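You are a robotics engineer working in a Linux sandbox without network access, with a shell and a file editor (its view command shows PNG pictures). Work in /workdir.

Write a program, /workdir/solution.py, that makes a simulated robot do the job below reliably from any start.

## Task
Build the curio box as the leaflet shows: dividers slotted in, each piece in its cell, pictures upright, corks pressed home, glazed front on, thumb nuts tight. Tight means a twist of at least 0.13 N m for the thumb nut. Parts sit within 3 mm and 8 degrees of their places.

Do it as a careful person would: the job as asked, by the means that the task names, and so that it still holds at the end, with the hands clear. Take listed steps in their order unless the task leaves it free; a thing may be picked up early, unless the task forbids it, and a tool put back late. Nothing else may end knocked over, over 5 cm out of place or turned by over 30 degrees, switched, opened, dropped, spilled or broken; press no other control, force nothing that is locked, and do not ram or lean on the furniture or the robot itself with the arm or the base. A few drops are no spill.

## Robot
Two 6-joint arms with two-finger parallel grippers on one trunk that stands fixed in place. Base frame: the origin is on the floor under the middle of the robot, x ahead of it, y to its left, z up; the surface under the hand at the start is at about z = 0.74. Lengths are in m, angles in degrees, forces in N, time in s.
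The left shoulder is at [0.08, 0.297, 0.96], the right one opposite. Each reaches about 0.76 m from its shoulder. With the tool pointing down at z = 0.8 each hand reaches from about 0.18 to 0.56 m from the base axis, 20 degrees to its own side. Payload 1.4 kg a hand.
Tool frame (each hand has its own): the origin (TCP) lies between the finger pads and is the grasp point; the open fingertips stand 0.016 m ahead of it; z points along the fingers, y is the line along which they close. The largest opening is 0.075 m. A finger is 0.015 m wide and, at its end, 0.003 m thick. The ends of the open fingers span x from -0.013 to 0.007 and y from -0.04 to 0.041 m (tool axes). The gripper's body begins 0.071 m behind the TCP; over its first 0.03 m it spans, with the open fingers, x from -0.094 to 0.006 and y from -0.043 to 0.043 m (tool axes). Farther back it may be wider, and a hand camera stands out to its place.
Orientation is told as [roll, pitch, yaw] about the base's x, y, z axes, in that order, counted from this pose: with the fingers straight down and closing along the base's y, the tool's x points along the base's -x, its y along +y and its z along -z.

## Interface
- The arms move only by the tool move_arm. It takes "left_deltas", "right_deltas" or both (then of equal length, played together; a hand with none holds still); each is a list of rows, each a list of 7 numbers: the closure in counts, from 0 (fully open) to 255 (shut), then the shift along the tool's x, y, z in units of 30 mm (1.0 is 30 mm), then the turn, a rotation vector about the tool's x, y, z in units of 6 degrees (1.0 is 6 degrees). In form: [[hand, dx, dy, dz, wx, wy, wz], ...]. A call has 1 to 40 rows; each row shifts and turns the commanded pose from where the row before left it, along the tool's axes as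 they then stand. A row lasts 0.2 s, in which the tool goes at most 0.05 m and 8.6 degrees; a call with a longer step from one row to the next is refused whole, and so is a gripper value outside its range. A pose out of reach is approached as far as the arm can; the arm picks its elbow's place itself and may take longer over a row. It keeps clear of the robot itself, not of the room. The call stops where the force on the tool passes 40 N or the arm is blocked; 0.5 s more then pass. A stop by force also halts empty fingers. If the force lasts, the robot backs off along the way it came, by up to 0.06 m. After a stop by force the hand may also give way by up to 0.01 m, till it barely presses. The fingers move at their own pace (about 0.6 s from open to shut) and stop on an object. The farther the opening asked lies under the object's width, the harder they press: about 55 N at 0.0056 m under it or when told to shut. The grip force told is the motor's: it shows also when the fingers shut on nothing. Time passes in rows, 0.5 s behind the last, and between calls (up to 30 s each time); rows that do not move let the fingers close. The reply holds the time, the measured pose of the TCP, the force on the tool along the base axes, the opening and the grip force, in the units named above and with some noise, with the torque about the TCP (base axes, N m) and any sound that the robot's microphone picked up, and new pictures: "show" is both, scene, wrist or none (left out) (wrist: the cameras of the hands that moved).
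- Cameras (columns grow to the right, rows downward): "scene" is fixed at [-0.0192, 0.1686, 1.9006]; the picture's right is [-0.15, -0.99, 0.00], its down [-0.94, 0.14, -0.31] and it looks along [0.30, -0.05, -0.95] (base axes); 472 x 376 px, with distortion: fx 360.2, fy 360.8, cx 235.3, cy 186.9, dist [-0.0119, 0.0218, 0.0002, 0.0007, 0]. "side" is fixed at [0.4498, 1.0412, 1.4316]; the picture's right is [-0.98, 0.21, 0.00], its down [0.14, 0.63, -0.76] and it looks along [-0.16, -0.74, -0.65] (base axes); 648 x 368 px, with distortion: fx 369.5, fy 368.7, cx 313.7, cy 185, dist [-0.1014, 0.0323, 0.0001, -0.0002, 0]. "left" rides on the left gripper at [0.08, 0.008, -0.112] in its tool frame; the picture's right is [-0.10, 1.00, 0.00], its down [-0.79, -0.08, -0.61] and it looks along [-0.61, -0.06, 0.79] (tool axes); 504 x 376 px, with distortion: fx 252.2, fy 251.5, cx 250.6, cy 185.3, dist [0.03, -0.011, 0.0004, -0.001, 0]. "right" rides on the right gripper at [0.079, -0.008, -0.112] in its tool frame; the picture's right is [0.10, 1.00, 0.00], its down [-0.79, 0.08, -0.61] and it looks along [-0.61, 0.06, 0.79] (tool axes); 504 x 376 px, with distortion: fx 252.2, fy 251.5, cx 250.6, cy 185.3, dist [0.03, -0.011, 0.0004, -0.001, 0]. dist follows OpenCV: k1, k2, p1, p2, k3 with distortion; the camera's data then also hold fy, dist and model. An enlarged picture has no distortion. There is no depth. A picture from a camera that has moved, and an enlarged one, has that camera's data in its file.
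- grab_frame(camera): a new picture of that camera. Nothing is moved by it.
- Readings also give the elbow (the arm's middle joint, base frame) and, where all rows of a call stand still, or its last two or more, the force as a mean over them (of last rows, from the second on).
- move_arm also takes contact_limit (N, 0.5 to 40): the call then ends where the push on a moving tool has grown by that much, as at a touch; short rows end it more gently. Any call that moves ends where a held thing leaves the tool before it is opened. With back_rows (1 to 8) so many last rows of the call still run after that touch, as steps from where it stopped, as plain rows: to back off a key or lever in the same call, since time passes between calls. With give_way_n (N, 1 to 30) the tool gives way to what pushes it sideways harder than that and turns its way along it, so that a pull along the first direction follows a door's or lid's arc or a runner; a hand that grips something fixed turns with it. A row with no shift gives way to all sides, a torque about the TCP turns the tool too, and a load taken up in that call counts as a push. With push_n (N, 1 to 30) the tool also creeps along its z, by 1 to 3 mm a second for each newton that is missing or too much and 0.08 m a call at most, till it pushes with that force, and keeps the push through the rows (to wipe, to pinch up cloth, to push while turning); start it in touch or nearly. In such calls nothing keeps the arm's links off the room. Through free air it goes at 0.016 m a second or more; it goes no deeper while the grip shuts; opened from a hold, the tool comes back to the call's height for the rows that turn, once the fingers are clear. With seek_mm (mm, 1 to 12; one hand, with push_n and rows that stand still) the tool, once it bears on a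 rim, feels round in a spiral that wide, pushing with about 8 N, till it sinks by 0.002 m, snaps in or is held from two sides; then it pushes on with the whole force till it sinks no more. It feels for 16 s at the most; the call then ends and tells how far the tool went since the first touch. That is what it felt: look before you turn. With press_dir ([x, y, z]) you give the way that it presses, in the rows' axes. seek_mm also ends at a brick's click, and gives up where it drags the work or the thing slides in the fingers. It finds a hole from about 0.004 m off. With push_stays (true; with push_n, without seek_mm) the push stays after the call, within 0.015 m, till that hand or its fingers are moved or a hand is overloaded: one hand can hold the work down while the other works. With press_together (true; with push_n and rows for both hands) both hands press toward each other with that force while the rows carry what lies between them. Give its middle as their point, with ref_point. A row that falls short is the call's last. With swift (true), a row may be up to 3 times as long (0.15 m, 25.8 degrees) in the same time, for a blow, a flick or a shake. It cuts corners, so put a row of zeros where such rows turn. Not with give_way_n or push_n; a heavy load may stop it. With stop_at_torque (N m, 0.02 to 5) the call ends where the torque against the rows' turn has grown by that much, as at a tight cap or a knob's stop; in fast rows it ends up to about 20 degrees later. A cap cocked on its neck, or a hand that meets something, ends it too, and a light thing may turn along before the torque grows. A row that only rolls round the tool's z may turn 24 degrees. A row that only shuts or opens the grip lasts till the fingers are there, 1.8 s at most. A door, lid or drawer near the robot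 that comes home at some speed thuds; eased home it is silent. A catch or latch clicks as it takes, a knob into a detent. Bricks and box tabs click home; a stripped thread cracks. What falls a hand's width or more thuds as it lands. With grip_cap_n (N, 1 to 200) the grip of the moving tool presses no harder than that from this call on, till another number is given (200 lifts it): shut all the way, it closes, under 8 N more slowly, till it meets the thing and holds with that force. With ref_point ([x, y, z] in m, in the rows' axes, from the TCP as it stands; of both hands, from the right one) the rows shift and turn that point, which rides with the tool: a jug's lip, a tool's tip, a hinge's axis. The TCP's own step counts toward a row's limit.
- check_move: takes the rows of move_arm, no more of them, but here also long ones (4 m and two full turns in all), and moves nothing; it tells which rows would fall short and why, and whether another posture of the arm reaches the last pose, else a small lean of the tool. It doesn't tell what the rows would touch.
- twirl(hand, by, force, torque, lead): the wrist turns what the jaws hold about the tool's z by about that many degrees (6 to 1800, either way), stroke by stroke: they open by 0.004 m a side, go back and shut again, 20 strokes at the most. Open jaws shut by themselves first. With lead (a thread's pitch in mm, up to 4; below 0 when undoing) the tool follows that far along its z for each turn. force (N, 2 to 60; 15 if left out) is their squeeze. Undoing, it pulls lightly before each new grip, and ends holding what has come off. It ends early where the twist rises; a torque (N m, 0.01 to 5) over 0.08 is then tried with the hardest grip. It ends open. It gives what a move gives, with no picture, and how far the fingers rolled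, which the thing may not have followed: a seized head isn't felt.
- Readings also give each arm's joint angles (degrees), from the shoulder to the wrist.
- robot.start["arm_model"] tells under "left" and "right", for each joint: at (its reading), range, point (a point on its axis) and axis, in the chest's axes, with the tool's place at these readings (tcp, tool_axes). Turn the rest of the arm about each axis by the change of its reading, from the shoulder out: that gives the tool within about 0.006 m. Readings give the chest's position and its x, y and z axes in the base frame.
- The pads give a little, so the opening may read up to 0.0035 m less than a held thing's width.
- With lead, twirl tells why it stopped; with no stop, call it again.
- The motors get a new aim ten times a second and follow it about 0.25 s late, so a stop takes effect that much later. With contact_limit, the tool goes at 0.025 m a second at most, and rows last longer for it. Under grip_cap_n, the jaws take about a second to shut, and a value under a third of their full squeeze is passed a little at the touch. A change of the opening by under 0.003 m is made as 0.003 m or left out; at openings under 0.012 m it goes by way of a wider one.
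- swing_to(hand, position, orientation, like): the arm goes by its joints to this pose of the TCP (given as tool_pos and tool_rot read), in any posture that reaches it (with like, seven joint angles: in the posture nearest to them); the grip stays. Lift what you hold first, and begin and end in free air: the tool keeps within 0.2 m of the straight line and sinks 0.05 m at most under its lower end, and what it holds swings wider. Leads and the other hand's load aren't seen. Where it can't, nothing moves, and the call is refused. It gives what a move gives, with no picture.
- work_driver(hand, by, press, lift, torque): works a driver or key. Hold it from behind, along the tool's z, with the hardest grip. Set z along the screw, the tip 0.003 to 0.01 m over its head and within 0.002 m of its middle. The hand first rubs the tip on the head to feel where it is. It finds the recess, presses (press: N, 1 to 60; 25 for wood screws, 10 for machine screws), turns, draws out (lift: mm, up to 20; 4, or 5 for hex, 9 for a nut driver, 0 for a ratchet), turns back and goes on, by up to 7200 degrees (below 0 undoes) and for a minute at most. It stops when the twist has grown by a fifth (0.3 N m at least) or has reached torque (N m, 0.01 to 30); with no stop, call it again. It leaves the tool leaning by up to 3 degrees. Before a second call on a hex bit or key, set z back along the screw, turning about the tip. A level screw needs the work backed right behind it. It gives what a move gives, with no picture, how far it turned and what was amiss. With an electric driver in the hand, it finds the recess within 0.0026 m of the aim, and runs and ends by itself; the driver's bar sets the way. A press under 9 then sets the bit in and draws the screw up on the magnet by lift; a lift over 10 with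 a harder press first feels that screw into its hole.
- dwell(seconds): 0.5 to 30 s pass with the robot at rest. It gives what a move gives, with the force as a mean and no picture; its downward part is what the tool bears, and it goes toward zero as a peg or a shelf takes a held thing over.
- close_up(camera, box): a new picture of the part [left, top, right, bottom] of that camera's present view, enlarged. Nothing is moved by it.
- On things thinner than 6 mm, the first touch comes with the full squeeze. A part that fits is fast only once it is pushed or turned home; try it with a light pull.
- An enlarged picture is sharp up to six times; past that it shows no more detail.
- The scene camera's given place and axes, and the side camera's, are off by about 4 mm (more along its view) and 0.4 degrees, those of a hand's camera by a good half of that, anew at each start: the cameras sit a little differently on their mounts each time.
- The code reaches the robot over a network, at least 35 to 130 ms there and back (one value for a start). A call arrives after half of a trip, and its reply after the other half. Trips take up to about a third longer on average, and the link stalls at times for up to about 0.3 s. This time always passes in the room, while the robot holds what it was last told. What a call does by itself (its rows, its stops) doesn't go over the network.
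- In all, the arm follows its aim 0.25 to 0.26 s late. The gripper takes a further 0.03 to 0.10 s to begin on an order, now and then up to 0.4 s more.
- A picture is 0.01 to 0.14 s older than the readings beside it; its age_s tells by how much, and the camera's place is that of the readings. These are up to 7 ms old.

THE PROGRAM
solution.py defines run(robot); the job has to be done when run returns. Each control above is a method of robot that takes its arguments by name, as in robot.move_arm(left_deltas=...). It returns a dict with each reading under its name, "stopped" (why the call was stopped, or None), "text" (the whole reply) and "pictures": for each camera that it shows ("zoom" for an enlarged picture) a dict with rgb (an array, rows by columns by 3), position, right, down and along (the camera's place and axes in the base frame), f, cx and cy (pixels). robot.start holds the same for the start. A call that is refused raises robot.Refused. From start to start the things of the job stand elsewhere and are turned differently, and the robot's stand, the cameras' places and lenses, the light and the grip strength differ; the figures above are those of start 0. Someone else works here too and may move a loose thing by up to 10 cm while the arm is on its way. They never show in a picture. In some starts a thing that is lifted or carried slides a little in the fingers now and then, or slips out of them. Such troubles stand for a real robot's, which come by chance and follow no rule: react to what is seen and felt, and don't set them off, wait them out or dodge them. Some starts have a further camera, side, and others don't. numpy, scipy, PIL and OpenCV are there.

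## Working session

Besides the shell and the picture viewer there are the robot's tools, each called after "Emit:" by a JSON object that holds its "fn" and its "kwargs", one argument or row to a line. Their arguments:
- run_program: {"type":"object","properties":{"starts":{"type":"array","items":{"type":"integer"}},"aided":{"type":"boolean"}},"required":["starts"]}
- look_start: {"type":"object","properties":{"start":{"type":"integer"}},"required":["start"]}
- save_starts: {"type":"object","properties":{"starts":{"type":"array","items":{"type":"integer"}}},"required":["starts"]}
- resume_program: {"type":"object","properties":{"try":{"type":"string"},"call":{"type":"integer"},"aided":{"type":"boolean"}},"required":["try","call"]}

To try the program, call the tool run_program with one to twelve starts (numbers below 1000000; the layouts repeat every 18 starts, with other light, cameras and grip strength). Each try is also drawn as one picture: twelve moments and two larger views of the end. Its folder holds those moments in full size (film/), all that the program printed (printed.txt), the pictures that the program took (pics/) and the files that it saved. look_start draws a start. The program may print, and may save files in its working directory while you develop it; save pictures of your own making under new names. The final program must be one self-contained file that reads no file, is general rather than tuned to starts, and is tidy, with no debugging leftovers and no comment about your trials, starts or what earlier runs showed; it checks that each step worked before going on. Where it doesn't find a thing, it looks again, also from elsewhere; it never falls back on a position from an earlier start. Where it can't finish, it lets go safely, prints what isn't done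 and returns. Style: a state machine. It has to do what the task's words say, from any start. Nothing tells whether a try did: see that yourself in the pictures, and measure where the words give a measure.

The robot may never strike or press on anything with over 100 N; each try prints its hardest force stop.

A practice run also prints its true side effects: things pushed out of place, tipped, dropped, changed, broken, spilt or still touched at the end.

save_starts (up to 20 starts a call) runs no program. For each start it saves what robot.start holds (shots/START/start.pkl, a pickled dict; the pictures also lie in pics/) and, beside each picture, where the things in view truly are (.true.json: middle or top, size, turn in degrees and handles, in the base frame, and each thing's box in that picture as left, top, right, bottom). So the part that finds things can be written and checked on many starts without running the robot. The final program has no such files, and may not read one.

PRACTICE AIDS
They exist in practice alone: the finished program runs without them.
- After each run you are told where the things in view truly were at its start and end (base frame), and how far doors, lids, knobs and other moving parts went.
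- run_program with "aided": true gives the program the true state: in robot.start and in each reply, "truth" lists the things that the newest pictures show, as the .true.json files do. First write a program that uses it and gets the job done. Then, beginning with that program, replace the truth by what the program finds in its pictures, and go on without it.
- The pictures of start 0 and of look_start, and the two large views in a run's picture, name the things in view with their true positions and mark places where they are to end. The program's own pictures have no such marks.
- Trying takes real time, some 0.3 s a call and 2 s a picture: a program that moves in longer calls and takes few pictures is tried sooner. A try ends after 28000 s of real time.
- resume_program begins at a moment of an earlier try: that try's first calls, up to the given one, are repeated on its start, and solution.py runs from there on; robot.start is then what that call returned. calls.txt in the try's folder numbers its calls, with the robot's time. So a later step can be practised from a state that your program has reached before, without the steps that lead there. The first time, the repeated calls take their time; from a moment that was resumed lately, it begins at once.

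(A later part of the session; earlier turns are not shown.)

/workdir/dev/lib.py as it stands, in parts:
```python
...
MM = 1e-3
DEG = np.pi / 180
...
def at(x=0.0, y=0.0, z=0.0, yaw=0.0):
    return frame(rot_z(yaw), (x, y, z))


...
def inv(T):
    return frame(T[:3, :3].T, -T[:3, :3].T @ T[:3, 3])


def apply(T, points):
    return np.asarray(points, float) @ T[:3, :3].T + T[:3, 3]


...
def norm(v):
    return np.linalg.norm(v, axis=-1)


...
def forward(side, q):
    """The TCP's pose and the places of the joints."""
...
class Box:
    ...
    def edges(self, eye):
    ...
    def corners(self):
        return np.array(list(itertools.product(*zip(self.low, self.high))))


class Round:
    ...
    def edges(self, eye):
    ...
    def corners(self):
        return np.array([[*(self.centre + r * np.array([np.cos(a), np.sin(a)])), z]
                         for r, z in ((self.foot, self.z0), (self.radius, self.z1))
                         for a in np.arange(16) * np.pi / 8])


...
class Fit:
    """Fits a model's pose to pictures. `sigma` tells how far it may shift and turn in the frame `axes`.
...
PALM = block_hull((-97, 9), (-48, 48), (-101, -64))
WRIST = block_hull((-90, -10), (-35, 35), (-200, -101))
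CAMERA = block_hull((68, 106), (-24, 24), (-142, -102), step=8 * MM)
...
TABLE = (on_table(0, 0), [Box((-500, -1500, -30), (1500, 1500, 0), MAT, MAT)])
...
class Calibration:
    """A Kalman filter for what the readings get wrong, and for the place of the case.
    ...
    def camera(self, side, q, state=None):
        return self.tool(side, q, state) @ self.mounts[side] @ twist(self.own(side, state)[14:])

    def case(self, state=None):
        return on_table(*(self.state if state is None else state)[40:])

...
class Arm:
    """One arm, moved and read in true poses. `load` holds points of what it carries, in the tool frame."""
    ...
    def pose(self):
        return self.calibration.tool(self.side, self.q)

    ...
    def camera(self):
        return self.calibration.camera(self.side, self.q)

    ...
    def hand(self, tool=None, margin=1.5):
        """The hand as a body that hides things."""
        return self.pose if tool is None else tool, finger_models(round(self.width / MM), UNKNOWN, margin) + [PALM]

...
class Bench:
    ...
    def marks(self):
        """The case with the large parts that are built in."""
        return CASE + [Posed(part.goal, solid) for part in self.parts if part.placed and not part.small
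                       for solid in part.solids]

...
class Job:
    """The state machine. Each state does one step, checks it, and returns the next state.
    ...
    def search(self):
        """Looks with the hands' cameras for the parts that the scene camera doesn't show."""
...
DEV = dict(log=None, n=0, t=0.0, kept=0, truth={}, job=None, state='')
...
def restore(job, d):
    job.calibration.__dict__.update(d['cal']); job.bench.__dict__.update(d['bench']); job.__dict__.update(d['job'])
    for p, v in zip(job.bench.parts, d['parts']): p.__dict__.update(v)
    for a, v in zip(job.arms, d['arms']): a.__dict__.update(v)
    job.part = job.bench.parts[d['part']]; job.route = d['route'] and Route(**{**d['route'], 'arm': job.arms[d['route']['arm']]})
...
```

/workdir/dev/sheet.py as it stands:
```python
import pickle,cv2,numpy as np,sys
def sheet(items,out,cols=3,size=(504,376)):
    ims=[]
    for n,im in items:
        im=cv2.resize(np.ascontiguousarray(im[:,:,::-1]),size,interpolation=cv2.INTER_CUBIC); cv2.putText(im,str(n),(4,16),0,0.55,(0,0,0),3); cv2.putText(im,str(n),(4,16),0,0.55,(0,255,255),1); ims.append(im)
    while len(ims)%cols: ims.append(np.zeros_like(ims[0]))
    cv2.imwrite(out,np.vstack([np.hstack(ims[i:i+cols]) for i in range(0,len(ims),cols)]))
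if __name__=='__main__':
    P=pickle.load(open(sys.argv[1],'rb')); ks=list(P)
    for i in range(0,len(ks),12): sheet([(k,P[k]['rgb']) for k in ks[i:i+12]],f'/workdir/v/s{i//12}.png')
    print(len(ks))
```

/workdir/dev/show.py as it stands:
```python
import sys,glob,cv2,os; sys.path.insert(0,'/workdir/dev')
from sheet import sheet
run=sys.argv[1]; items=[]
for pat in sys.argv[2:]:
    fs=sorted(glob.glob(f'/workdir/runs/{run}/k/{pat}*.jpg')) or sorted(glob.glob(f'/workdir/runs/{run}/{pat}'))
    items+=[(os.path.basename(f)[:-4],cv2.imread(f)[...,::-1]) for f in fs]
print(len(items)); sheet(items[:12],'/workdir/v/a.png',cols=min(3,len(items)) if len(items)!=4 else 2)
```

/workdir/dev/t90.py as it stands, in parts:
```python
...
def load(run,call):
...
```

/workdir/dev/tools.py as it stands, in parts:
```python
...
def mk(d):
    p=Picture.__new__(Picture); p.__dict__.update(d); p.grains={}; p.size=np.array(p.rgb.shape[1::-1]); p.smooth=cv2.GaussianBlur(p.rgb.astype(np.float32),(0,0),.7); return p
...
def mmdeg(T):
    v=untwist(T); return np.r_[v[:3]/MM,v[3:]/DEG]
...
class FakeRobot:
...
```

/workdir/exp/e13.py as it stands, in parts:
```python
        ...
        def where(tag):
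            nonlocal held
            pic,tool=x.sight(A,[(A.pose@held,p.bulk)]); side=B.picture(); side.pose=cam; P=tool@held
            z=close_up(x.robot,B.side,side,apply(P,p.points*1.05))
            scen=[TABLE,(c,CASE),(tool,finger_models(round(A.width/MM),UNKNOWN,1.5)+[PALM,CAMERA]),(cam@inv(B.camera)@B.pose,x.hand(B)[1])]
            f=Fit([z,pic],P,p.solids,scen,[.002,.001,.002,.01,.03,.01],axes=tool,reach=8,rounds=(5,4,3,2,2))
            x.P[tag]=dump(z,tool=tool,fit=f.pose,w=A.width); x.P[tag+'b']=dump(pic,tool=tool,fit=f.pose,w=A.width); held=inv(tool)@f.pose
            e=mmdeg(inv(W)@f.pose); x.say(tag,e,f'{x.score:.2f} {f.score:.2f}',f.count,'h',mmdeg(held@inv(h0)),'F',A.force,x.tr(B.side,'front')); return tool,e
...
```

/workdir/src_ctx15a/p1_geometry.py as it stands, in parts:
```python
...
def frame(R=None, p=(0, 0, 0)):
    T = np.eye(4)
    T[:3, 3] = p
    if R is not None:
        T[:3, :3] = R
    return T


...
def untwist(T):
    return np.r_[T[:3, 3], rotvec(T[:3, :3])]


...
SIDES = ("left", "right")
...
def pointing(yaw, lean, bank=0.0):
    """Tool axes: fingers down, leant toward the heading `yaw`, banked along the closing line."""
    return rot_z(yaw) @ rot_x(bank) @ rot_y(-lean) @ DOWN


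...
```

```bash
cd /workdir && grep -v -e kept -e "head pan" runs/054_start2002/log.txt | awk '/^calibrated/{f=1} f' | grep -v -e "  large" -e "  look" | head -90 | cut -c1-260
```

```text
calibrated [6.9 -4.6 0.0 | 0.0 0.0 0.2] [8.1 -1.2 4.3 68.8 -10.0 -10.7 0.4 0.4 6.1 15.5 -1.8 -0.5 3.7 -7.9 0.1 2.4 -2.5 1.5 -3.4 -2.7] [-6.4 -8.4 6.4 92.1 -20.2 -1.7 0.5 0.7 4.7 24.7 -0.1 -2.0 1.6 -1.2 -2.9 -0.6 3.7 2.6 -0.5 1.5]
== choose long divider call 46 t 91 cpu 9 mem 233
  route [711.6 -166.3] None
  shift (12.38 [-0.9 -6.9 0.0 | 0.0 0.0 -36.0] -21.00)
== approach short divider call 47 t 91 cpu 14 mem 233
  rack (0.88) 265 [3.9 1.5 0.0 | 0.0 -0.0 0.3] home [3.9 1.5 0.0 | 0.0 -0.0 0.3]
  hover 0.97 78 [0.0 -0.1 0.1 | 0.0 -0.0 -0.0]
== shift short divider call 50 t 102 cpu 14 mem 233
  at grip [1.1 0.4 0.2 | 0.3 -0.1 -0.1] [-5.0 -0.1 1.2]
  shut 2.40 50.90 [-0.3 6.4 -2.3 | -1.0 -0.1 0.7] [-1.7 -1.1 2.2]
  rack truth (([708.0 -172.0 36.0] 17) ([665.0 -97.0 30.0] 17) ([685.0 -256.0 30.0] 17) ([642.0 -181.0 23.0] 19))
  shifted [2.3 -1.1 -1.7 | 0.0 0.8 -0.2] [-7.4 -5.0 4.4] 2.40 (([695.0 -189.0 37.0] 18) ([702.0 -103.0 30.0] 18) ([629.0 -245.0 30.0] 18) ([635.0 -159.0 24.0] 20))
  rack (0.79) 318 [-0.4 0.1 0.0 | 0.0 -0.0 1.5] home [1.7 -8.1 0.0 | 0.0 -0.0 -34.4]
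  rack truth (([698.0 -192.0 22.0] 0) ([705.0 -106.0 22.0] 0) ([631.0 -247.0 22.0] 0) ([638.0 -160.0 22.0] 0))
== choose short divider call 69 t 121 cpu 14 mem 233
  route [700.3 -188.9] (10.82 insert right 48.00 72.67 -4.00 [520.1 137.2])
== approach long divider call 70 t 121 cpu 14 mem 233
  rack (0.85) 442 [-0.7 -2.5 0.1 | -0.0 -0.0 0.0] home [-0.2 -9.7 0.1 | -0.0 -0.0 -34.4]
  hover 0.99 149 [0.0 0.1 0.1 | -0.0 -0.0 0.1]
== grip long divider call 73 t 125 cpu 15 mem 233
  at grip [0.2 0.1 0.5 | -0.1 0.1 0.0] [-0.7 0.3 1.1]
  shut 2.20 51.00 [2.3 1.5 2.2 | -0.1 -0.2 -0.1] [-3.1 -0.4 1.0]
  rack (0.74) 280 [-3.9 -2.4 0.0 | -0.0 -0.0 0.3] home [-4.8 -9.5 0.0 | -0.0 -0.0 -34.1]
== insert long divider call 80 t 132 cpu 15 mem 233
  over [0.1 -0.6 -0.3 | 0.0 -0.0 0.0] (0.83 545)
helper 58 0.80
== check long divider call 159 t 190 cpu 23 mem 233
  offset 0.87 141 [-0.0 0.2 1.3 | 0.0 0.2 0.1] (0.88 617)
  true ([0.0 0.0 24.0] tilt 0 yaw 0.00 (0.75 0.78) case [2.2 1.8 0.0 | 0.0 0.0 -0.7])
== choose long divider call 160 t 190 cpu 23 mem 233
  route [704.0 -95.6] None
  route [631.7 -238.4] (12.81 stage right 40.00 39.57 0.00 [522.0 73.2])
  route [637.4 -151.6] (12.43 stage right 40.00 39.57 -0.00 [522.0 73.2])
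== approach short divider call 161 t 190 cpu 24 mem 233
  rack (0.81) 281 [5.6 3.7 0.0 | 0.0 -0.0 -0.4] home [1.8 -9.6 0.0 | -0.0 -0.0 -34.5]
  hover 0.98 63 [-0.0 -0.3 0.1 | -0.0 -0.0 0.2]
== grip short divider call 165 t 198 cpu 25 mem 233
  at grip [0.9 0.4 -0.3 | 0.2 0.1 0.1] [1.2 -0.3 0.0]
  shut 2.20 51.10 [1.2 -0.3 0.4 | 0.3 -0.0 -0.1] [1.3 0.9 1.6]
  rack (0.73) 193 [1.2 -0.7 0.0 | 0.0 -0.0 0.1] home [2.4 -10.8 0.0 | 0.0 -0.0 -34.4]
== insert short divider call 171 t 205 cpu 25 mem 233
  over [-0.6 -0.9 0.7 | 0.3 0.0 0.1] (0.90 578)
helper 12 0.79
== choose short divider call 217 t 240 cpu 29 mem 233
  route [522.0 73.2] (2.71 insert left 20.00 36.26 -0.00 [518.3 201.1])
  route [630.9 -245.5] (14.00 stage right 48.00 40.67 0.00 [520.1 137.2])
  route [703.9 -103.2] None
== approach short divider call 218 t 240 cpu 30 mem 233
  hover 0.97 67 [-0.0 0.7 0.1 | 0.0 -0.0 -0.1]
== grip short divider call 222 t 252 cpu 30 mem 233
  at grip [-1.1 -0.8 -1.0 | -0.1 -0.1 0.2] [3.2 -1.2 0.4]
  shut 1.90 50.90 [-0.2 0.6 0.2 | -0.2 -0.0 0.1] [-1.5 1.6 0.4]
== insert short divider call 228 t 259 cpu 30 mem 233
  over [0.2 1.2 -0.2 | 0.1 -0.1 0.1] (0.89 799)
helper 15 0.84
== check short divider call 294 t 306 cpu 37 mem 233
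  offset 1.00 60 [0.0 0.2 0.5 | -0.0 0.0 -0.0] (0.87 763)
  true ([-64.0 0.1 24.0] tilt 0 yaw -90.00 (0.75 0.78) case [2.2 1.8 0.0 | 0.0 0.0 -0.7])
== choose short divider call 295 t 306 cpu 37 mem 233
  route [630.9 -245.5] (6.28 insert right 48.00 40.67 0.00 [520.1 137.2])
  route [703.9 -103.2] None
  shift None
== approach short divider call 296 t 306 cpu 55 mem 233
  rack (0.60) 276 [-2.7 -0.7 0.0 | -0.0 -0.0 0.1] home [-0.2 -9.9 0.0 | -0.0 -0.0 -34.3]
  hover 0.99 84 [-0.0 0.1 0.3 | -0.0 -0.0 -0.1]
== grip short divider call 300 t 333 cpu 55 mem 233
  at grip [0.9 -0.5 0.8 | -0.1 0.0 0.1] [-3.9 1.1 0.9]
  shut 1.90 50.80 [1.2 -0.7 2.3 | 0.1 -0.1 0.0] [-0.1 -0.4 0.7]
  rack (0.37 0.43) 156 [3.9 2.4 0.0 | 0.0 -0.0 0.1] home [4.4 -10.2 0.0 | -0.0 -0.0 -34.2]
== insert short divider call 307 t 340 cpu 55 mem 233
  over [-0.6 -0.1 -0.1 | 0.4 0.0 0.2] (0.91 591)
helper 13 0.79
== check short divider call 349 t 372 cpu 60 mem 233
  offset 1.00 61 [0.0 -0.4 1.2 | 0.1 -0.3 0.1] (0.88 531)
  true ([0.0 0.0 24.0] tilt 0 yaw -90.00 (0.75 0.78) case [2.2 1.8 0.0 | 0.0 0.0 -0.7])
== choose short divider call 350 t 372 cpu 60 mem 233
  route [704.6 -104.9] None
  shift None
== survey short divider call 351 t 372 cpu 62 mem 233
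find_case 0.84 0.91 [0.0 -0.8 0.0 | 0.0 0.0 -0.2] [-0.0 -0.4 0.0 | 0.0 0.0 -0.2]
assign 15 () [0.8 0.9 0.9]
== choose short divider call 364 t 387 cpu 66 mem 244
  route [703.8 -100.5] None
  shift None
== survey short divider call 365 t 387 cpu 68 mem 244
find_case 0.85 0.91 [0.0 -0.8 0.0 | 0.0 0.0 0.0] [0.0 -0.0 0.0 | 0.0 0.0 0.0]
assign 15 () [0.8 0.9 0.9]
== choose short divider call 376 t 387 cpu 71 mem 244
  route [703.8 -100.5] None
  shift None
```

```bash
cd /workdir/dev && ls ../runs/054_start2005/k | grep jpg | awk -F_ '$1>=1470 && $1<=1800' | tr '\n' ' '; python3 show.py 054_start2005 16 17
```

```text
1608_close.jpg 1638_sight.jpg 1639_close.jpg 1669_sight.jpg 1670_close.jpg 1700_sight.jpg 1701_close.jpg 1732_sight.jpg 1733_close.jpg 1754_search.jpg 1757_search.jpg 1761_search.jpg 1765_search.jpg 1769_search.jpg 1800_sight.jpg 14
```

View /workdir/v/a.png

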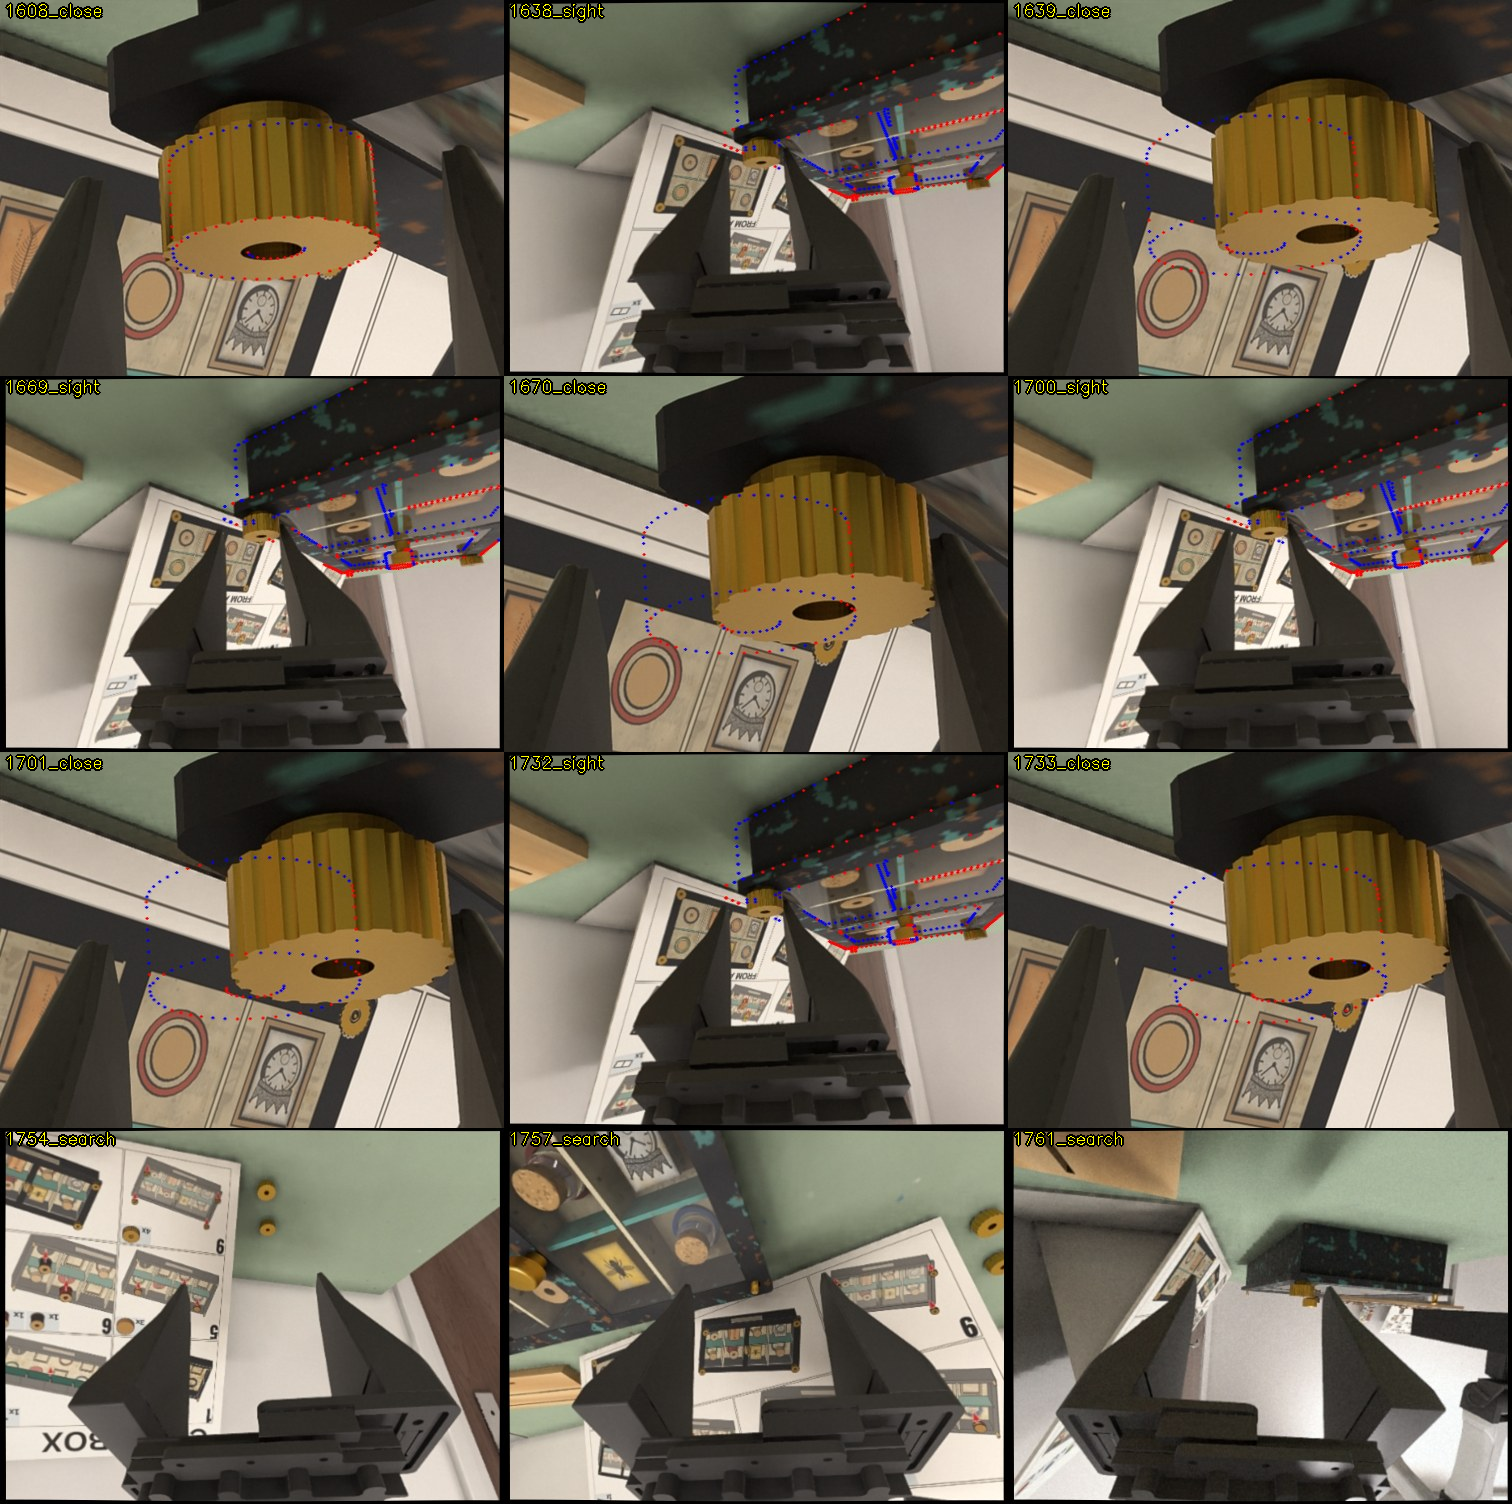

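```bash
cd /workdir/dev && grep -h "robot's body" ../runs/03[56]*/log.txt | cut -c1-220 | head; cat > t103.py <<'EOF'
from tools import *
import re
def dist(side,q):
    T=forward(side,q)[0]; out=[]
    for name,h in (('palm',PALM),('wrist',WRIST),('cam',CAMERA)):
        P=apply(T,np.vstack([h.edges()[0],h.corners()]))/MM-[0,0,740]
        d=np.maximum(np.maximum([-120,-445,100]-P,P-[168,445,123]),0); k=norm(d).argmin(); out.append((round(norm(d)[k],1),name,P[k].round(),(apply(inv(T),(P[k]+[0,0,740])*MM)/MM).round()))
    return min(out,key=lambda o:o[0])
rows=[]
for f in sorted(glob.glob('/workdir/runs/04[5-9]_start*/moves.txt')+glob.glob('/workdir/runs/05*_start*/moves.txt')):
    for l in open(f):
        m=re.search(r'^(\d+) (\w) .* p \[(.*?)\] lag \[(.*?)\] q \[(.*?)\]',l)
        if not m: continue
        p=np.array(m.group(3).split(),float)
        if p[0]>290 or p[2]>130: continue
        j=np.array(m.group(5).split(),float); side='left' if m.group(2)=='l' else 'right'
        q=np.array([j[0]*(-1 if side=='left' else 1),j[1],j[3],j[4],j[5]-90,j[6]])*DEG
        best=None
        for s0,s4,s5 in itertools.product((1,-1),repeat=3):
            qq=q*[s0,1,1,1,s4,s5]; e=norm(forward(side,qq)[0][:3,3]/MM-[0,0,740]-p)
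            if (s5==1) and (best is None or e<best[0]): best=(e,qq)
        rows.append((f.split('/')[3],m.group(1),side,p,j,best[0],best[1]))
print(len(rows))
import collections
res=[]
for r in rows[::1]:
    if r[3][0]<250 and r[3][2]<75: res.append((dist(r[2],r[6]),r))
res.sort(key=lambda x:x[0][0]); seen=set()
for d,r in res:
    key=(r[0],tuple((r[3][:2]/20).round()))
    if key in seen: continue
    seen.add(key); print(d,r[:6])
    if len(seen)>22: break
EOF
python3 t103.py
```

```text
    TEXT 205 left hand out of reach, approached as far as the arm can: row 1 (row 1: the arm would meet the robot's body; short by 0.004 m and 0.0 degrees)
    TEXT 206 left hand out of reach, approached as far as the arm can: row 1 (row 1: the arm would meet the robot's body; short by 0.006 m and 0.0 degrees)
    TEXT 207 left hand out of reach, approached as far as the arm can: row 1 (row 1: the arm would meet the robot's body; short by 0.006 m and 0.0 degrees)
    TEXT 208 left hand out of reach, approached as far as the arm can: row 1 (row 1: the arm would meet the robot's body; short by 0.006 m and 0.0 degrees)
    TEXT 209 left hand out of reach, approached as far as the arm can: row 1 (row 1: the arm would meet the robot's body; short by 0.006 m and 0.0 degrees)
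    TEXT 210 left hand out of reach, approached as far as the arm can: row 1 (row 1: the arm would meet the robot's body; short by 0.009 m and 0.0 degrees)
    TEXT 211 left hand out of reach, approached as far as the arm can: row 1 (row 1: the arm would meet the robot's body; short by 0.008 m and 0.0 degrees)
    TEXT 212 left hand out of reach, approached as far as the arm can: row 1 (row 1: the arm would meet the robot's body; short by 0.009 m and 0.0 degrees)
    TEXT 213 left hand out of reach, approached as far as the arm can: row 1 (row 1: the arm would meet the robot's body; short by 0.008 m and 0.0 degrees)
    TEXT 214 left hand out of reach, approached as far as the arm can: row 1 (row 1: the arm would meet the robot's body; short by 0.008 m and 0.0 degrees)
1907
(np.float64(0.0), 'cam', array([168., 211., 122.]), array([  87.,  -24., -102.])) ('050_start47', '484', 'left', array([246.7, 164.3,  22. ]), array([ 34.5,  21.7,   0. , 135.3,  21.6,  89.3,   5.5]), np.float64(8.272313200167522))
(np.float64(0.0), 'cam', array([154., 119., 120.]), array([  68.,  -24., -112.])) ('050_start64', '446', 'left', array([249.9, 132.7,  23.6]), array([ 42.2,  18.4,   0. , 138.7,  14.1,  83.6, -30.3]), np.float64(7.155348200725971))
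(np.float64(0.0), 'cam', array([ 134., -212.,  123.]), array([  95.,   24., -102.])) ('050_start64', '546', 'right', array([ 230.5, -190.7,   22.5]), array([ 31.9,  17.8,   0. , 141.6,  19.9,  90.4,   5. ]), np.float64(0.3900375930725715))
(np.float64(0.0), 'cam', array([135., 112., 123.]), array([  68.,  -24., -119.])) ('050_start67', '339', 'left', array([222.3, 147. ,  22.4]), array([ 43. ,  14.4,   0. , 144.9,  14.7,  78.8, -46. ]), np.float64(2.4965037503217733))
(np.float64(0.0), 'cam', array([157.,  46., 122.]), array([  68.,  -24., -112.])) ('050_start67', '575', 'left', array([228.8,   0.6,  25.7]), array([ 59.5,  32.9,   0. , 113.8,  24.3,  83.8, -14.6]), np.float64(13.448452151316472))
(np.float64(0.0), 'cam', array([165.,   9., 121.]), array([  68.,  -24., -112.])) ('050_start67', '622', 'left', array([228.4, -47.1,  24.7]), array([ 62.9,  40. ,   0. , 101.2,  29.7,  84.3, -11.1]), np.float64(16.29966935689983))
(np.float64(0.0), 'cam', array([168., 212., 122.]), array([  87.,  -24., -102.])) ('051_start47', '471', 'left', array([245.7, 164.1,  22.4]), array([ 34.6,  21.5,   0. , 135.5,  21.5,  89.2,   5.8]), np.float64(8.546569302185752))
(np.float64(0.0), 'cam', array([158.,  47., 121.]), array([  68.,  -24., -112.])) ('051_start67', '517', 'left', array([229.3,   1.8,  24.4]), array([ 59.2,  33.1,   0. , 113.8,  24.3,  83.7, -14.6]), np.float64(14.4947369670626))
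(np.float64(0.0), 'cam', array([165.,  10., 121.]), array([  68.,  -24., -112.])) ('051_start67', '568', 'left', array([228.2, -45.5,  24.7]), array([ 62.8,  39.7,   0. , 101.7,  29.4,  84.2, -11.2]), np.float64(16.632638715152943))
(np.float64(0.0), 'cam', array([153.,  57., 117.]), array([  68.,  -24., -105.])) ('054_start1998', '417', 'left', array([245.2,  32.1,  25.7]), array([ 56.3,  29.6,   0. , 119.6,  21.5,  86.5, -20.2]), np.float64(10.452005443777114))
(np.float64(0.0), 'cam', array([156.,  54., 117.]), array([  68.,  -24., -105.])) ('054_start1998', '419', 'left', array([246.7,  29.7,  24.9]), array([ 56.2,  30.1,   0. , 118.8,  21.7,  86.5, -20.2]), np.float64(9.805248835111577))
(np.float64(0.0), 'cam', array([166., 360., 123.]), array([  68.,   24., -102.])) ('054_start1998', '624', 'left', array([200.3, 271.2,  22.7]), array([ -2.3,  17. ,   0. , 148.4,  24.1,  84.7,  25.7]), np.float64(27.236221135386543))
(np.float64(0.0), 'cam', array([146.,  57., 117.]), array([  68.,  -24., -105.])) ('054_start2004', '491', 'left', array([238.7,  16.5,  28.6]), array([ 59.1,  28.1,   0. , 121.3,  17.3,  88.7, -15.2]), np.float64(15.511266517116727))
(np.float64(0.0), 'cam', array([ 168., -174.,  119.]), array([  72.,  -24., -102.])) ('054_start2004', '587', 'left', array([ 232.6, -240.4,   70.8]), array([ 70.1,  56. ,   0. ,  63.6,  30.9,  74.9, -30.6]), np.float64(43.34496023443818))
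(np.float64(0.0), 'palm', array([ 155., -160.,  123.]), array([  9., -43., -64.])) ('054_start2004', '985', 'left', array([ 214.4, -157.7,   61.8]), array([ 72.1,  52. ,   0. ,  69.6,  44.7,  89.5, -10.2]), np.float64(12.59326775409593))
(np.float64(0.6), 'cam', array([167., 360., 124.]), array([  68.,   24., -102.])) ('051_start54', '612', 'left', array([199.8, 270.7,  23. ]), array([ -2.1,  17. ,   0. , 148.2,  24.4,  84.7,  25.6]), np.float64(28.03861570882852))
(np.float64(1.0), 'cam', array([160.,  69., 124.]), array([ 106.,   24., -102.])) ('054_start1998', '1718', 'left', array([246.1, 122.1,  68.2]), array([ 39.4,   9.3,   0. , 136.2,  32.6,  68.8, -86.6]), np.float64(38.53845929829564))
(np.float64(2.8), 'cam', array([ 167., -142.,  126.]), array([  68.,  -24., -102.])) ('051_start67', '468', 'right', array([221.1, -96.8,  23. ]), array([ 45.7,  26.7,   0. , 127.4,  26.5,  87.8,  27.7]), np.float64(0.41892873695230637))
(np.float64(2.9), 'cam', array([ 166., -166.,  126.]), array([  87.,  -24., -102.])) ('050_start67', '526', 'right', array([221.9, -96.4,  23. ]), array([ 47.6,  27.4,   0. , 126. ,  27.3,  87.7,  14.5]), np.float64(0.20638581561600094))
(np.float64(8.4), 'cam', array([129.,  48., 131.]), array([  68.,  -24., -102.])) ('051_start67', '305', 'right', array([192. ,  76.7,  27.5]), array([64.2, 45.5,  0. , 91.7, 43. , 87.8, 61.2]), np.float64(0.26202418179433784))
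(np.float64(9.7), 'cam', array([178., 196., 124.]), array([ 106.,  -24., -102.])) ('051_start54', '539', 'left', array([209.1,  84. ,  21.1]), array([ 51.8,  27.6,   0. , 126. ,  26.8,  89.5,  19.9]), np.float64(29.92989106989838))
(np.float64(10.0), 'palm', array([ 178., -169.,  106.]), array([-97.,  48., -64.])) ('050_start67', '377', 'right', array([ 228.4, -248.1,   23.3]), array([ 19.7,   5.4,   0. , 156.4,  15.7,  78.6, -72.7]), np.float64(0.42983608135925444))
(np.float64(10.1), 'palm', array([ 178., -170.,  106.]), array([-97.,  48., -64.])) ('051_start67', '368', 'right', array([ 228.2, -249.8,   23.5]), array([ 19.3,   5.1,   0. , 156.6,  15.7,  78.6, -72.9]), np.float64(0.26808180934280196))
```

```bash
cd /workdir && grep -n -A135 "^class View" src/p2_vision.py | head -190; cat dev/t99.py | head -20
```

```text
from t90 import *
def load_at(run,call,state):
    robot=Replay(run,first_pic(run,call)-1); job=Job(robot); DEV['job']=job; DEV['log']=sys.stdout; CONFIG['max']=-1
    restore(job,pickle.load(open(f'/workdir/runs/{run}/ck/{call:04d}_{state}.pkl','rb')))
    arm=job.route.arm; data=robot.grab_frame(arm.side)['pictures'][arm.side]
    def pic():
        p=Picture(data); p.pose=arm.camera; return p
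    arm.picture=pic; return job,arm
if __name__=='__main__':
  for f in sorted(glob.glob('/workdir/runs/05[01]*/log.txt')):
    run=f.split('/')[3]
    for c in re.findall(r'== check glazed front call (\d+)',open(f).read()):
        job,arm=load_at(run,int(c),'check'); print(run,end=''); 
        if job.bench.in_place(arm,job.part) is None: print(' none',job.bench.score)
```

```bash
cd /workdir && grep -n -A8 "^def pointing" src/p1_geometry.py; cat > dev/probe_plate.py <<'EOF'


def run(robot):
    cal = Calibration(); arms = [Arm(robot, s, cal) for s in SIDES]
    def ok(arm, pose):
        step = untwist(inv(arm.reading) @ pose)
        r = robot.check_move(**{arm.side + "_deltas": [[0.0, *map(float, step[:3] / 0.03), *map(float, step[3:] / (6 * DEG))]]})
        return r["text"]
    out = []
    print(ok(arms[0], frame(pointing(-72 * DEG, 10 * DEG), [0.2, -0.158, 0.765])))
    print(ok(arms[0], frame(pointing(-72 * DEG, 10 * DEG), [0.3, -0.158, 0.765])))
    for arm, y, yaws in ((arms[0], -0.14, (-110, -90, -72, -45, -20, 0)), (arms[1], -0.1, (0, 30, 60, 90, 120))):
        for yaw in yaws:
            for lean, z in ((10, 0.025), (10, 0.06), (30, 0.025), (-10, 0.025)):
                lo, hi = 0.16, 0.32
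                for _ in range(6):
                    x = (lo + hi) / 2
                    t = ok(arm, frame(pointing(yaw * DEG, lean * DEG), [x, y, 0.74 + z]))
                    if "body" in t: lo = x
                    else: hi = x
                T = frame(pointing(yaw * DEG, lean * DEG), [hi, y, 0.74 + z]); res = []
                for name, h in (("palm", PALM), ("wrist", WRIST), ("cam", CAMERA)):
                    P = apply(T, np.vstack([h.edges()[0], h.corners()])) / MM - [0, 0, 740]
                    d = np.maximum([-120, -445, 100] - P, P - [168, 445, 123]); d = np.where((d > 0).any(1), norm(np.maximum(d, 0)), d.max(1))
                    res.append(f"{name} {d.min():.0f}")
                print(arm.side, yaw, lean, z, round(hi / MM), res)
EOF
bash dev/build.sh dev/probe_plate.py
```

```text
147:def pointing(yaw, lean, bank=0.0):
148-    """Tool axes: fingers down, leant toward the heading `yaw`, banked along the closing line."""
149-    return rot_z(yaw) @ rot_x(bank) @ rot_y(-lean) @ DOWN
150-
151-
152-def forward(side, q):
153-    """The TCP's pose and the places of the joints."""
154-    R = rot_z(q[0])
155-    places = [SHOULDER[side]]
```

Emit:
{"fn": "run_program", "kwargs": {
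  "starts": [6],
  "aided": true
}}

```text
start 6: the program ran to its end; ended at 33 s after 266 calls; force stops 0; side effects: none; picture: runs/055_start6/film.png
truly, at the start (base frame, m): black curio case middle [0.343, 0.214, 0.769], turned -85.0 degrees; long divider middle [0.501, -0.095, 0.762], turned -90.0 degrees; short divider middle [0.467, -0.015, 0.762], turned -90.0 degrees; short divider middle [0.467, -0.175, 0.762], turned -90.0 degrees; short divider middle [0.433, -0.095, 0.762], turned -90.0 degrees; red pigment jar middle [0.377, 0.028, 0.751], turned 142.0 degrees; blue pigment jar middle [0.327, -0.203, 0.751], turned 104.0 degrees; green pigment jar middle [0.327, -0.024, 0.751], turned 175.0 degrees; red cotton reel middle [0.241, -0.226, 0.755], turned -54.0 degrees; black cotton reel middle [0.279, -0.134, 0.755], turned -147.0 degrees; fish picture block middle [0.595, -0.055, 0.753], turned -6.0 degrees; bee picture block middle [0.224, -0.14, 0.753], turned -173.0 degrees; watch picture block middle [0.26, -0.014, 0.753], turned 81.0 degrees; glazed front middle [0.266, 0.565, 0.753], turned -92.0 degrees; cork stopper middle [0.224, 0.138, 0.748], turned 109.0 degrees; cork stopper middle [0.244, 0.035, 0.748], turned 34.0 degrees
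truly, at the end (base frame, m): black curio case middle [0.343, 0.214, 0.769], turned -85.0 degrees; long divider middle [0.501, -0.095, 0.762], turned -90.0 degrees; short divider middle [0.467, -0.015, 0.762], turned -90.0 degrees; short divider middle [0.467, -0.175, 0.762], turned -90.0 degrees; short divider middle [0.433, -0.095, 0.762], turned -90.0 degrees; red pigment jar middle [0.377, 0.028, 0.751], turned 142.0 degrees; blue pigment jar middle [0.327, -0.203, 0.751], turned 104.0 degrees; green pigment jar middle [0.327, -0.024, 0.751], turned 175.0 degrees; red cotton reel middle [0.241, -0.226, 0.755], turned -54.0 degrees; black cotton reel middle [0.279, -0.134, 0.755], turned -147.0 degrees; fish picture block middle [0.595, -0.055, 0.753], turned -6.0 degrees; bee picture block middle [0.224, -0.14, 0.753], turned -173.0 degrees; watch picture block middle [0.26, -0.014, 0.753], turned 81.0 degrees; glazed front middle [0.266, 0.565, 0.753], turned -92.0 degrees; cork stopper middle [0.224, 0.138, 0.748], turned 109.0 degrees; cork stopper middle [0.244, 0.035, 0.748], turned 34.0 degrees
grees about the base axes)
left -110 10 0.025 162 ['palm -9', 'wrist 3', 'cam 1']
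left -110 10 0.06 162 ['palm -2', 'wrist 38', 'cam 23']
left -110 30 0.025 180 ['palm -11', 'wrist -6', 'cam 31']
left -110 -10 0.025 162 ['palm -11', 'wrist -11', 'cam 14']
left -90 10 0.025 162 ['palm -9', 'wrist 3', 'cam -11']
left -90 10 0.06 162 ['palm -2', 'wrist 38', 'cam 19']
left -90 30 0.025 195 ['palm -11', 'wrist -6', 'cam 3']
left -90 -10 0.025 162 ['palm -11', 'wrist -11', 'cam 14']
left -72 10 0.025 162 ['palm -9', 'wrist 3', 'cam -11']
left -72 10 0.06 162 ['palm -2', 'wrist 38', 'cam 19']
left -72 30 0.025 205 ['palm -11', 'wrist -6', 'cam -11']
left -72 -10 0.025 162 ['palm -11', 'wrist -11', 'cam 14']
left -45 10 0.025 162 ['palm -9', 'wrist 3', 'cam -11']
left -45 10 0.06 162 ['palm -2', 'wrist 38', 'cam 19']
left -45 30 0.025 215 ['palm -11', 'wrist -6', 'cam -11']
left -45 -10 0.025 162 ['palm -11', 'wrist -1', 'cam 14']
left -20 10 0.025 162 ['palm -9', 'wrist 3', 'cam -11']
left -20 10 0.06 162 ['palm -2', 'wrist 38', 'cam 19']
left -20 30 0.025 215 ['palm -11', 'wrist -4', 'cam -11']
left -20 -10 0.025 162 ['palm -11', 'wrist 8', 'cam 14']
left 0 10 0.025 162 ['palm -9', 'wrist 3', 'cam -11']
left 0 10 0.06 162 ['palm -2', 'wrist 38', 'cam 19']
left 0 30 0.025 208 ['palm -11', 'wrist -2', 'cam -11']
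left 0 -10 0.025 162 ['palm -1', 'wrist 22', 'cam 14']
right 0 10 0.025 272 ['palm 78', 'wrist 96', 'cam -10']
right 0 10 0.06 180 ['palm -2', 'wrist 38', 'cam 19']
right 0 30 0.025 315 ['palm 89', 'wrist 88', 'cam -1']
right 0 -10 0.025 165 ['palm 2', 'wrist 24', 'cam 14']
right 30 10 0.025 260 ['palm 45', 'wrist 68', 'cam -10']
right 30 10 0.06 208 ['palm -2', 'wrist 41', 'cam 19']
right 30 30 0.025 295 ['palm 53', 'wrist 63', 'cam -6']
right 30 -10 0.025 192 ['palm 5', 'wrist 31', 'cam 14']
right 60 10 0.025 227 ['palm 5', 'wrist 26', 'cam -10']
right 60 10 0.06 225 ['palm 5', 'wrist 45', 'cam 19']
right 60 30 0.025 242 ['palm 4', 'wrist 21', 'cam -11']
right 60 -10 0.025 218 ['palm 10', 'wrist 33', 'cam 15']
right 90 10 0.025 227 ['palm 12', 'wrist 25', 'cam 35']
right 90 10 0.06 227 ['palm 12', 'wrist 45', 'cam 40']
right 90 30 0.025 227 ['palm 12', 'wrist 24', 'cam 35']
right 90 -10 0.025 227 ['palm 12', 'wrist 24', 'cam 38']
right 120 10 0.025 258 ['palm 6', 'wrist 29', 'cam 111']
right 120 10 0.06 242 ['palm 13', 'wrist 52', 'cam 99']
right 120 30 0.025 242 ['palm 9', 'wrist 46', 'cam 111']
right 120 -10 0.025 268 ['palm 1', 'wrist 15', 'cam 104']
```

```bash
cd /workdir && awk '/^class Fit/{f=1} f' src/p2_vision.py; cat dev/tools.py | head -50
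```

```text
class Fit:
    """Fits a model's pose to pictures. `sigma` tells how far it may shift and turn in the frame `axes`.

    With `reach`, the first picture is searched that many pixels around the pose and its `variants`.
    """

    def __init__(self, pictures, pose, solids, scenery, sigma, axes=None, reach=0, rounds=(6, 4, 3, 2, 2),
                 blind=False, variants=()):
        self.pose, self.score, self.count, self.information = pose, 0.0, 0, np.zeros((6, 6))
        self.views, self.start = [], pose
        self.axes = axes = pose if axes is None else axes
        prior = np.diag(np.asarray(sigma, float) ** -2)
        moved = np.zeros(6)
        if reach:
            moved = self.first_guess(Edges(pictures[0], pose, solids, scenery, blind), prior, reach, variants)
        for number, width in enumerate(rounds):
            self.pose = self.posed(moved)
            if number in (0, 2):
                views = (Edges(picture, self.pose, solids, scenery, blind) for picture in pictures)
                self.views = [view for view in views if len(view.points)]
                if sum(len(view.points) for view in self.views) < 10:
                    return
            for view in self.views:
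                view.measure(self.pose, width)
            sure = np.concatenate([view.weight for view in self.views])
            for step in range(4):
                miss, slope = (np.concatenate(part) for part in
                               zip(*(view.linearise(self.pose, axes @ twist(moved)) for view in self.views)))
                weight = sure / (1 + (miss / (0.3 * width / (1 + 0.5 * step) + 0.2)) ** 2) ** 2
                self.information = slope.T @ (slope * weight[:, None])
                change = np.linalg.solve(self.information + prior, slope.T @ (weight * miss) - prior @ moved)
                moved = untwist(twist(moved) @ twist(change))
                self.pose = self.posed(moved)
        self.count = len(miss)
        self.score = np.mean((sure > 0.3) & (np.abs(miss) < 1.2))

    def posed(self, moved):
        return self.axes @ twist(moved) @ inv(self.axes) @ self.start

    def first_guess(self, view, prior, reach, variants):
        if len(view.points) < 10:
            return np.zeros(6)
        (_, shift), pose = max(((view.best_shift(pose, reach), pose) for pose in (self.start, *variants)),
                               key=lambda option: option[0][0])
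        view.found = view.picture.pixels(apply(pose, view.points)) + shift
        moved = untwist(inv(self.axes) @ pose @ inv(self.start) @ self.axes)
        for _ in range(3):
            miss, slope = view.linearise(self.posed(moved), self.axes @ twist(moved))
            change = np.linalg.solve(slope.T @ slope + prior, slope.T @ miss - prior @ moved)
            moved = untwist(twist(moved) @ twist(change))
        return moved
import sys; sys.path.insert(0,'/workdir/dev')
from lib import *; import pickle,json,glob,time
from sheet import sheet
np.set_printoptions(precision=1,suppress=True,linewidth=200)
def mk(d):
    p=Picture.__new__(Picture); p.__dict__.update(d); p.grains={}; p.size=np.array(p.rgb.shape[1::-1]); p.smooth=cv2.GaussianBlur(p.rgb.astype(np.float32),(0,0),.7); return p
def load(f): return {k:mk(v) for k,v in pickle.load(open(f,'rb')).items()}
def overlay(p,pose,solids,scen,k=1,im=None,col=(255,0,0),blind=False):
    im=cv2.resize(p.rgb,None,fx=k,fy=k,interpolation=cv2.INTER_CUBIC) if im is None else im
    e=Edges(p,pose,solids,scen,blind)
    for u in (p.pixels(apply(pose,e.points))+.5)*k-.5: cv2.circle(im,(int(round(u[0]*8)),int(round(u[1]*8))),11,col,-1,cv2.LINE_AA,3)
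    return im
def mmdeg(T):
    v=untwist(T); return np.r_[v[:3]/MM,v[3:]/DEG]
from scipy.optimize import least_squares
def bundle(fn,G,free,groups,widths=(8,5,3,2,2),gs=2.0,blind=False):
    """groups: [pictures,pose,scenery,sigma(6)] ; poses are updated in place"""
    G=dict(G); G0=dict(G); n=len(free); P0=[g[1] for g in groups]
    for w in widths:
        S=fn(G); SS=[fn({**G,k:G[k]+1e-5}) for k in free]; R=[];J=[];W=[]
        for i,g in enumerate(groups):
            for p in g[0]:
                e=Edges(p,g[1],S,g[2],blind)
                if not len(e.points): continue
                e.measure(g[1],w); r,sl=e.linearise(g[1],g[1]); j=np.zeros((len(r),n+6*len(groups))); j[:,n+6*i:n+6*i+6]=sl*g[3]; eye=apply(inv(g[1]),p.pose[:3,3])
                for a,s in enumerate(SS):
                    q=np.vstack([o.edges(eye)[0] for o in s]); j[:,a]=((q[e.index]-e.points)*sl[:,:3]).sum(1)/1e-5
                R.append(r);J.append(j);W.append(e.weight)
        r,J,W=np.concatenate(R),np.vstack(J),np.concatenate(W); pr=np.r_[np.full(n,gs**-2),np.ones(6*len(groups))]
        x0=np.r_[[G[k]-G0[k] for k in free],np.concatenate([untwist(inv(a)@g[1])/g[3] for a,g in zip(P0,groups)])]; x=0*x0
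        for it in range(5):
            V=W/(1+((r-J@x)/(.4*w/(1+.5*it)+.2))**2)**2; H=J.T@(J*V[:,None])+np.diag(pr); x=np.linalg.solve(H,J.T@(V*r)-pr*x0)
        for a,k in enumerate(free): G[k]+=x[a]
        for i,g in enumerate(groups): g[1]=g[1]@twist(x[n+6*i:n+6*i+6]*g[3])
    print({k:round(float(G[k]),2) for k in free},'inl',np.mean((np.abs(r-J@x)<1)&(W>.3)).round(2),len(r)); return G
def truths(s):
    T={}
    for cam in ('scene','side','left','right'):
        j=json.load(open(f'/workdir/shots/{s}/pics/000_{cam}.true.json'))
        for t in (j if isinstance(j,list) else j['things']):
            L=T.setdefault(t['name'],[])
            if not any(u['centre']==t['centre'] for u in L): L.append(t)
    return T
NAMES={'jar':'{} pigment jar','reel':'{} cotton reel','block':'{} picture block'}
def tname(p): return NAMES[p.kind].format(p.name.split()[0]) if p.kind in NAMES else {'cork':'cork stopper','front':'glazed front'}.get(p.name,p.name)
class FakeRobot:
    def __init__(s,st): s.start=pickle.load(open(f'/workdir/shots/{st}/start.pkl','rb'))
LEAF=[(103,55),(114,124),(100,45),(137,61),(106,109),(102,50),(102,73),(116,62),(100,40),(122,60),(118,85),(106,79),(100,78),(100,41),(102,52),(133,50),(108,73),(112,118)]
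def survey_dir(st): return {10:'/workdir/runs/011_start10',11:'/workdir/runs/018_start11'}.get(st) or glob.glob(f'/workdir/runs/03[12]_start{st}')[0]
```

```bash
cd /workdir/dev && cat > t104.py <<'EOF'
from t97 import *
import lib
def kept(f):
    d=pickle.load(open(f,'rb')); job=Job(FakeRobot(0)); DEV['job']=job; DEV['log']=sys.stdout; CONFIG['max']=-1; restore(job,d['job'])
    p=mk(dict(rgb=cv2.imdecode(d['rgb'],1),pose=d['pose'],told=d['told'],focal=d['focal'],centre=d['centre']))
    arm=min(job.arms,key=lambda a:norm(a.camera[:3,3]-d['pose'][:3,3])); return job,arm,p,d
if __name__=='__main__':
  for n in (1638,1669,1700,1732):
    job,arm,p,d=kept(f'/workdir/runs/054_start2005/k/{n}_sight.pkl'); b=job.bench
    scenery=[TABLE,arm.hand()]+[(q.pose,q.bulk) for q in b.parts if q.placed and q.small]
    print(n,'old',d['fit']['score'],mmdeg(inv(b.case)@d['fit']['pose']))
    out=[]
    for yaw in (-3,-1.5,0,1.5,3):
      for x in (-6,0,6):
        for y in (-6,0,6):
          c=frame(None,arm.pose[:3,3]); start=c@at(yaw=yaw*DEG)@inv(c)@b.case@at(x*MM,y*MM)
          fit=Fit([p],start,b.marks(),scenery,np.array([.004]*3+[.01]*3),axes=arm.pose,reach=6,rounds=(4,3,2,2))
          out.append((round(fit.score,2),yaw,x,y,mmdeg(inv(b.case)@fit.pose)))
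    for o in sorted(out,key=lambda o:-o[0])[:4]: print('   ',*o)
EOF
time python3 t104.py
```

```text
1638 old 0.41778975741239893 [ 1.9  1.1 -1.1 -0.2 -0.2 -0.1]
    0.51 -1.5 0 -6 [-1.3 -1.8 -2.1  0.2  0.1 -1.7]
    0.49 -3 6 -6 [ 2.  -3.2 -1.   0.3 -0.2 -2.1]
    0.47 0 0 -6 [-1.1 -1.9 -2.1  0.   0.1 -1.1]
    0.46 -1.5 6 -6 [ 2.2 -2.7 -1.   0.2 -0.2 -1.8]
1669 old 0.41944444444444445 [ 1.   0.4 -0.5 -0.2 -0.1 -0.3]
    0.5 -3 0 -6 [-1.5 -2.5 -1.2  0.3  0.1 -2.3]
    0.46 -1.5 0 -6 [ 0.3 -2.3 -0.6  0.1 -0.  -1.6]
    0.45 -3 6 -6 [ 3.5 -3.5  0.3  0.3 -0.3 -2.3]
    0.43 0 6 0 [ 4.1  0.9  0.4 -0.1 -0.3 -0.2]
1700 old 0.3713527851458886 [ 3.8  0.8 -0.4 -0.2 -0.2 -0.1]
    0.52 -1.5 0 -6 [-0.8 -3.4 -1.5  0.1  0.2 -2.3]
    0.46 -3 6 -6 [ 3.4 -3.7 -0.5  0.3 -0.2 -2.2]
    0.46 -1.5 6 -6 [ 4.  -3.5 -0.4  0.2 -0.3 -2. ]
    0.46 0 0 -6 [-0.6 -1.9 -1.8 -0.   0.1 -1. ]
1732 old 0.40166204986149584 [ 2.2  0.4 -0.4 -0.2 -0.2 -0. ]
    0.46 -1.5 0 -6 [ 0.1 -2.8 -1.1  0.  -0.  -1.5]
    0.44 0 0 0 [ 0.3 -0.8 -1.1 -0.3 -0.1 -0.4]
    0.43 0 0 -6 [-1.1 -2.1 -1.5 -0.1  0.1 -1. ]
    0.42 -1.5 6 -6 [ 1.6 -3.4 -0.6  0.1 -0.2 -1.8]
real	0m59.501s
user	0m59.569s
sys	0m0.072s
```

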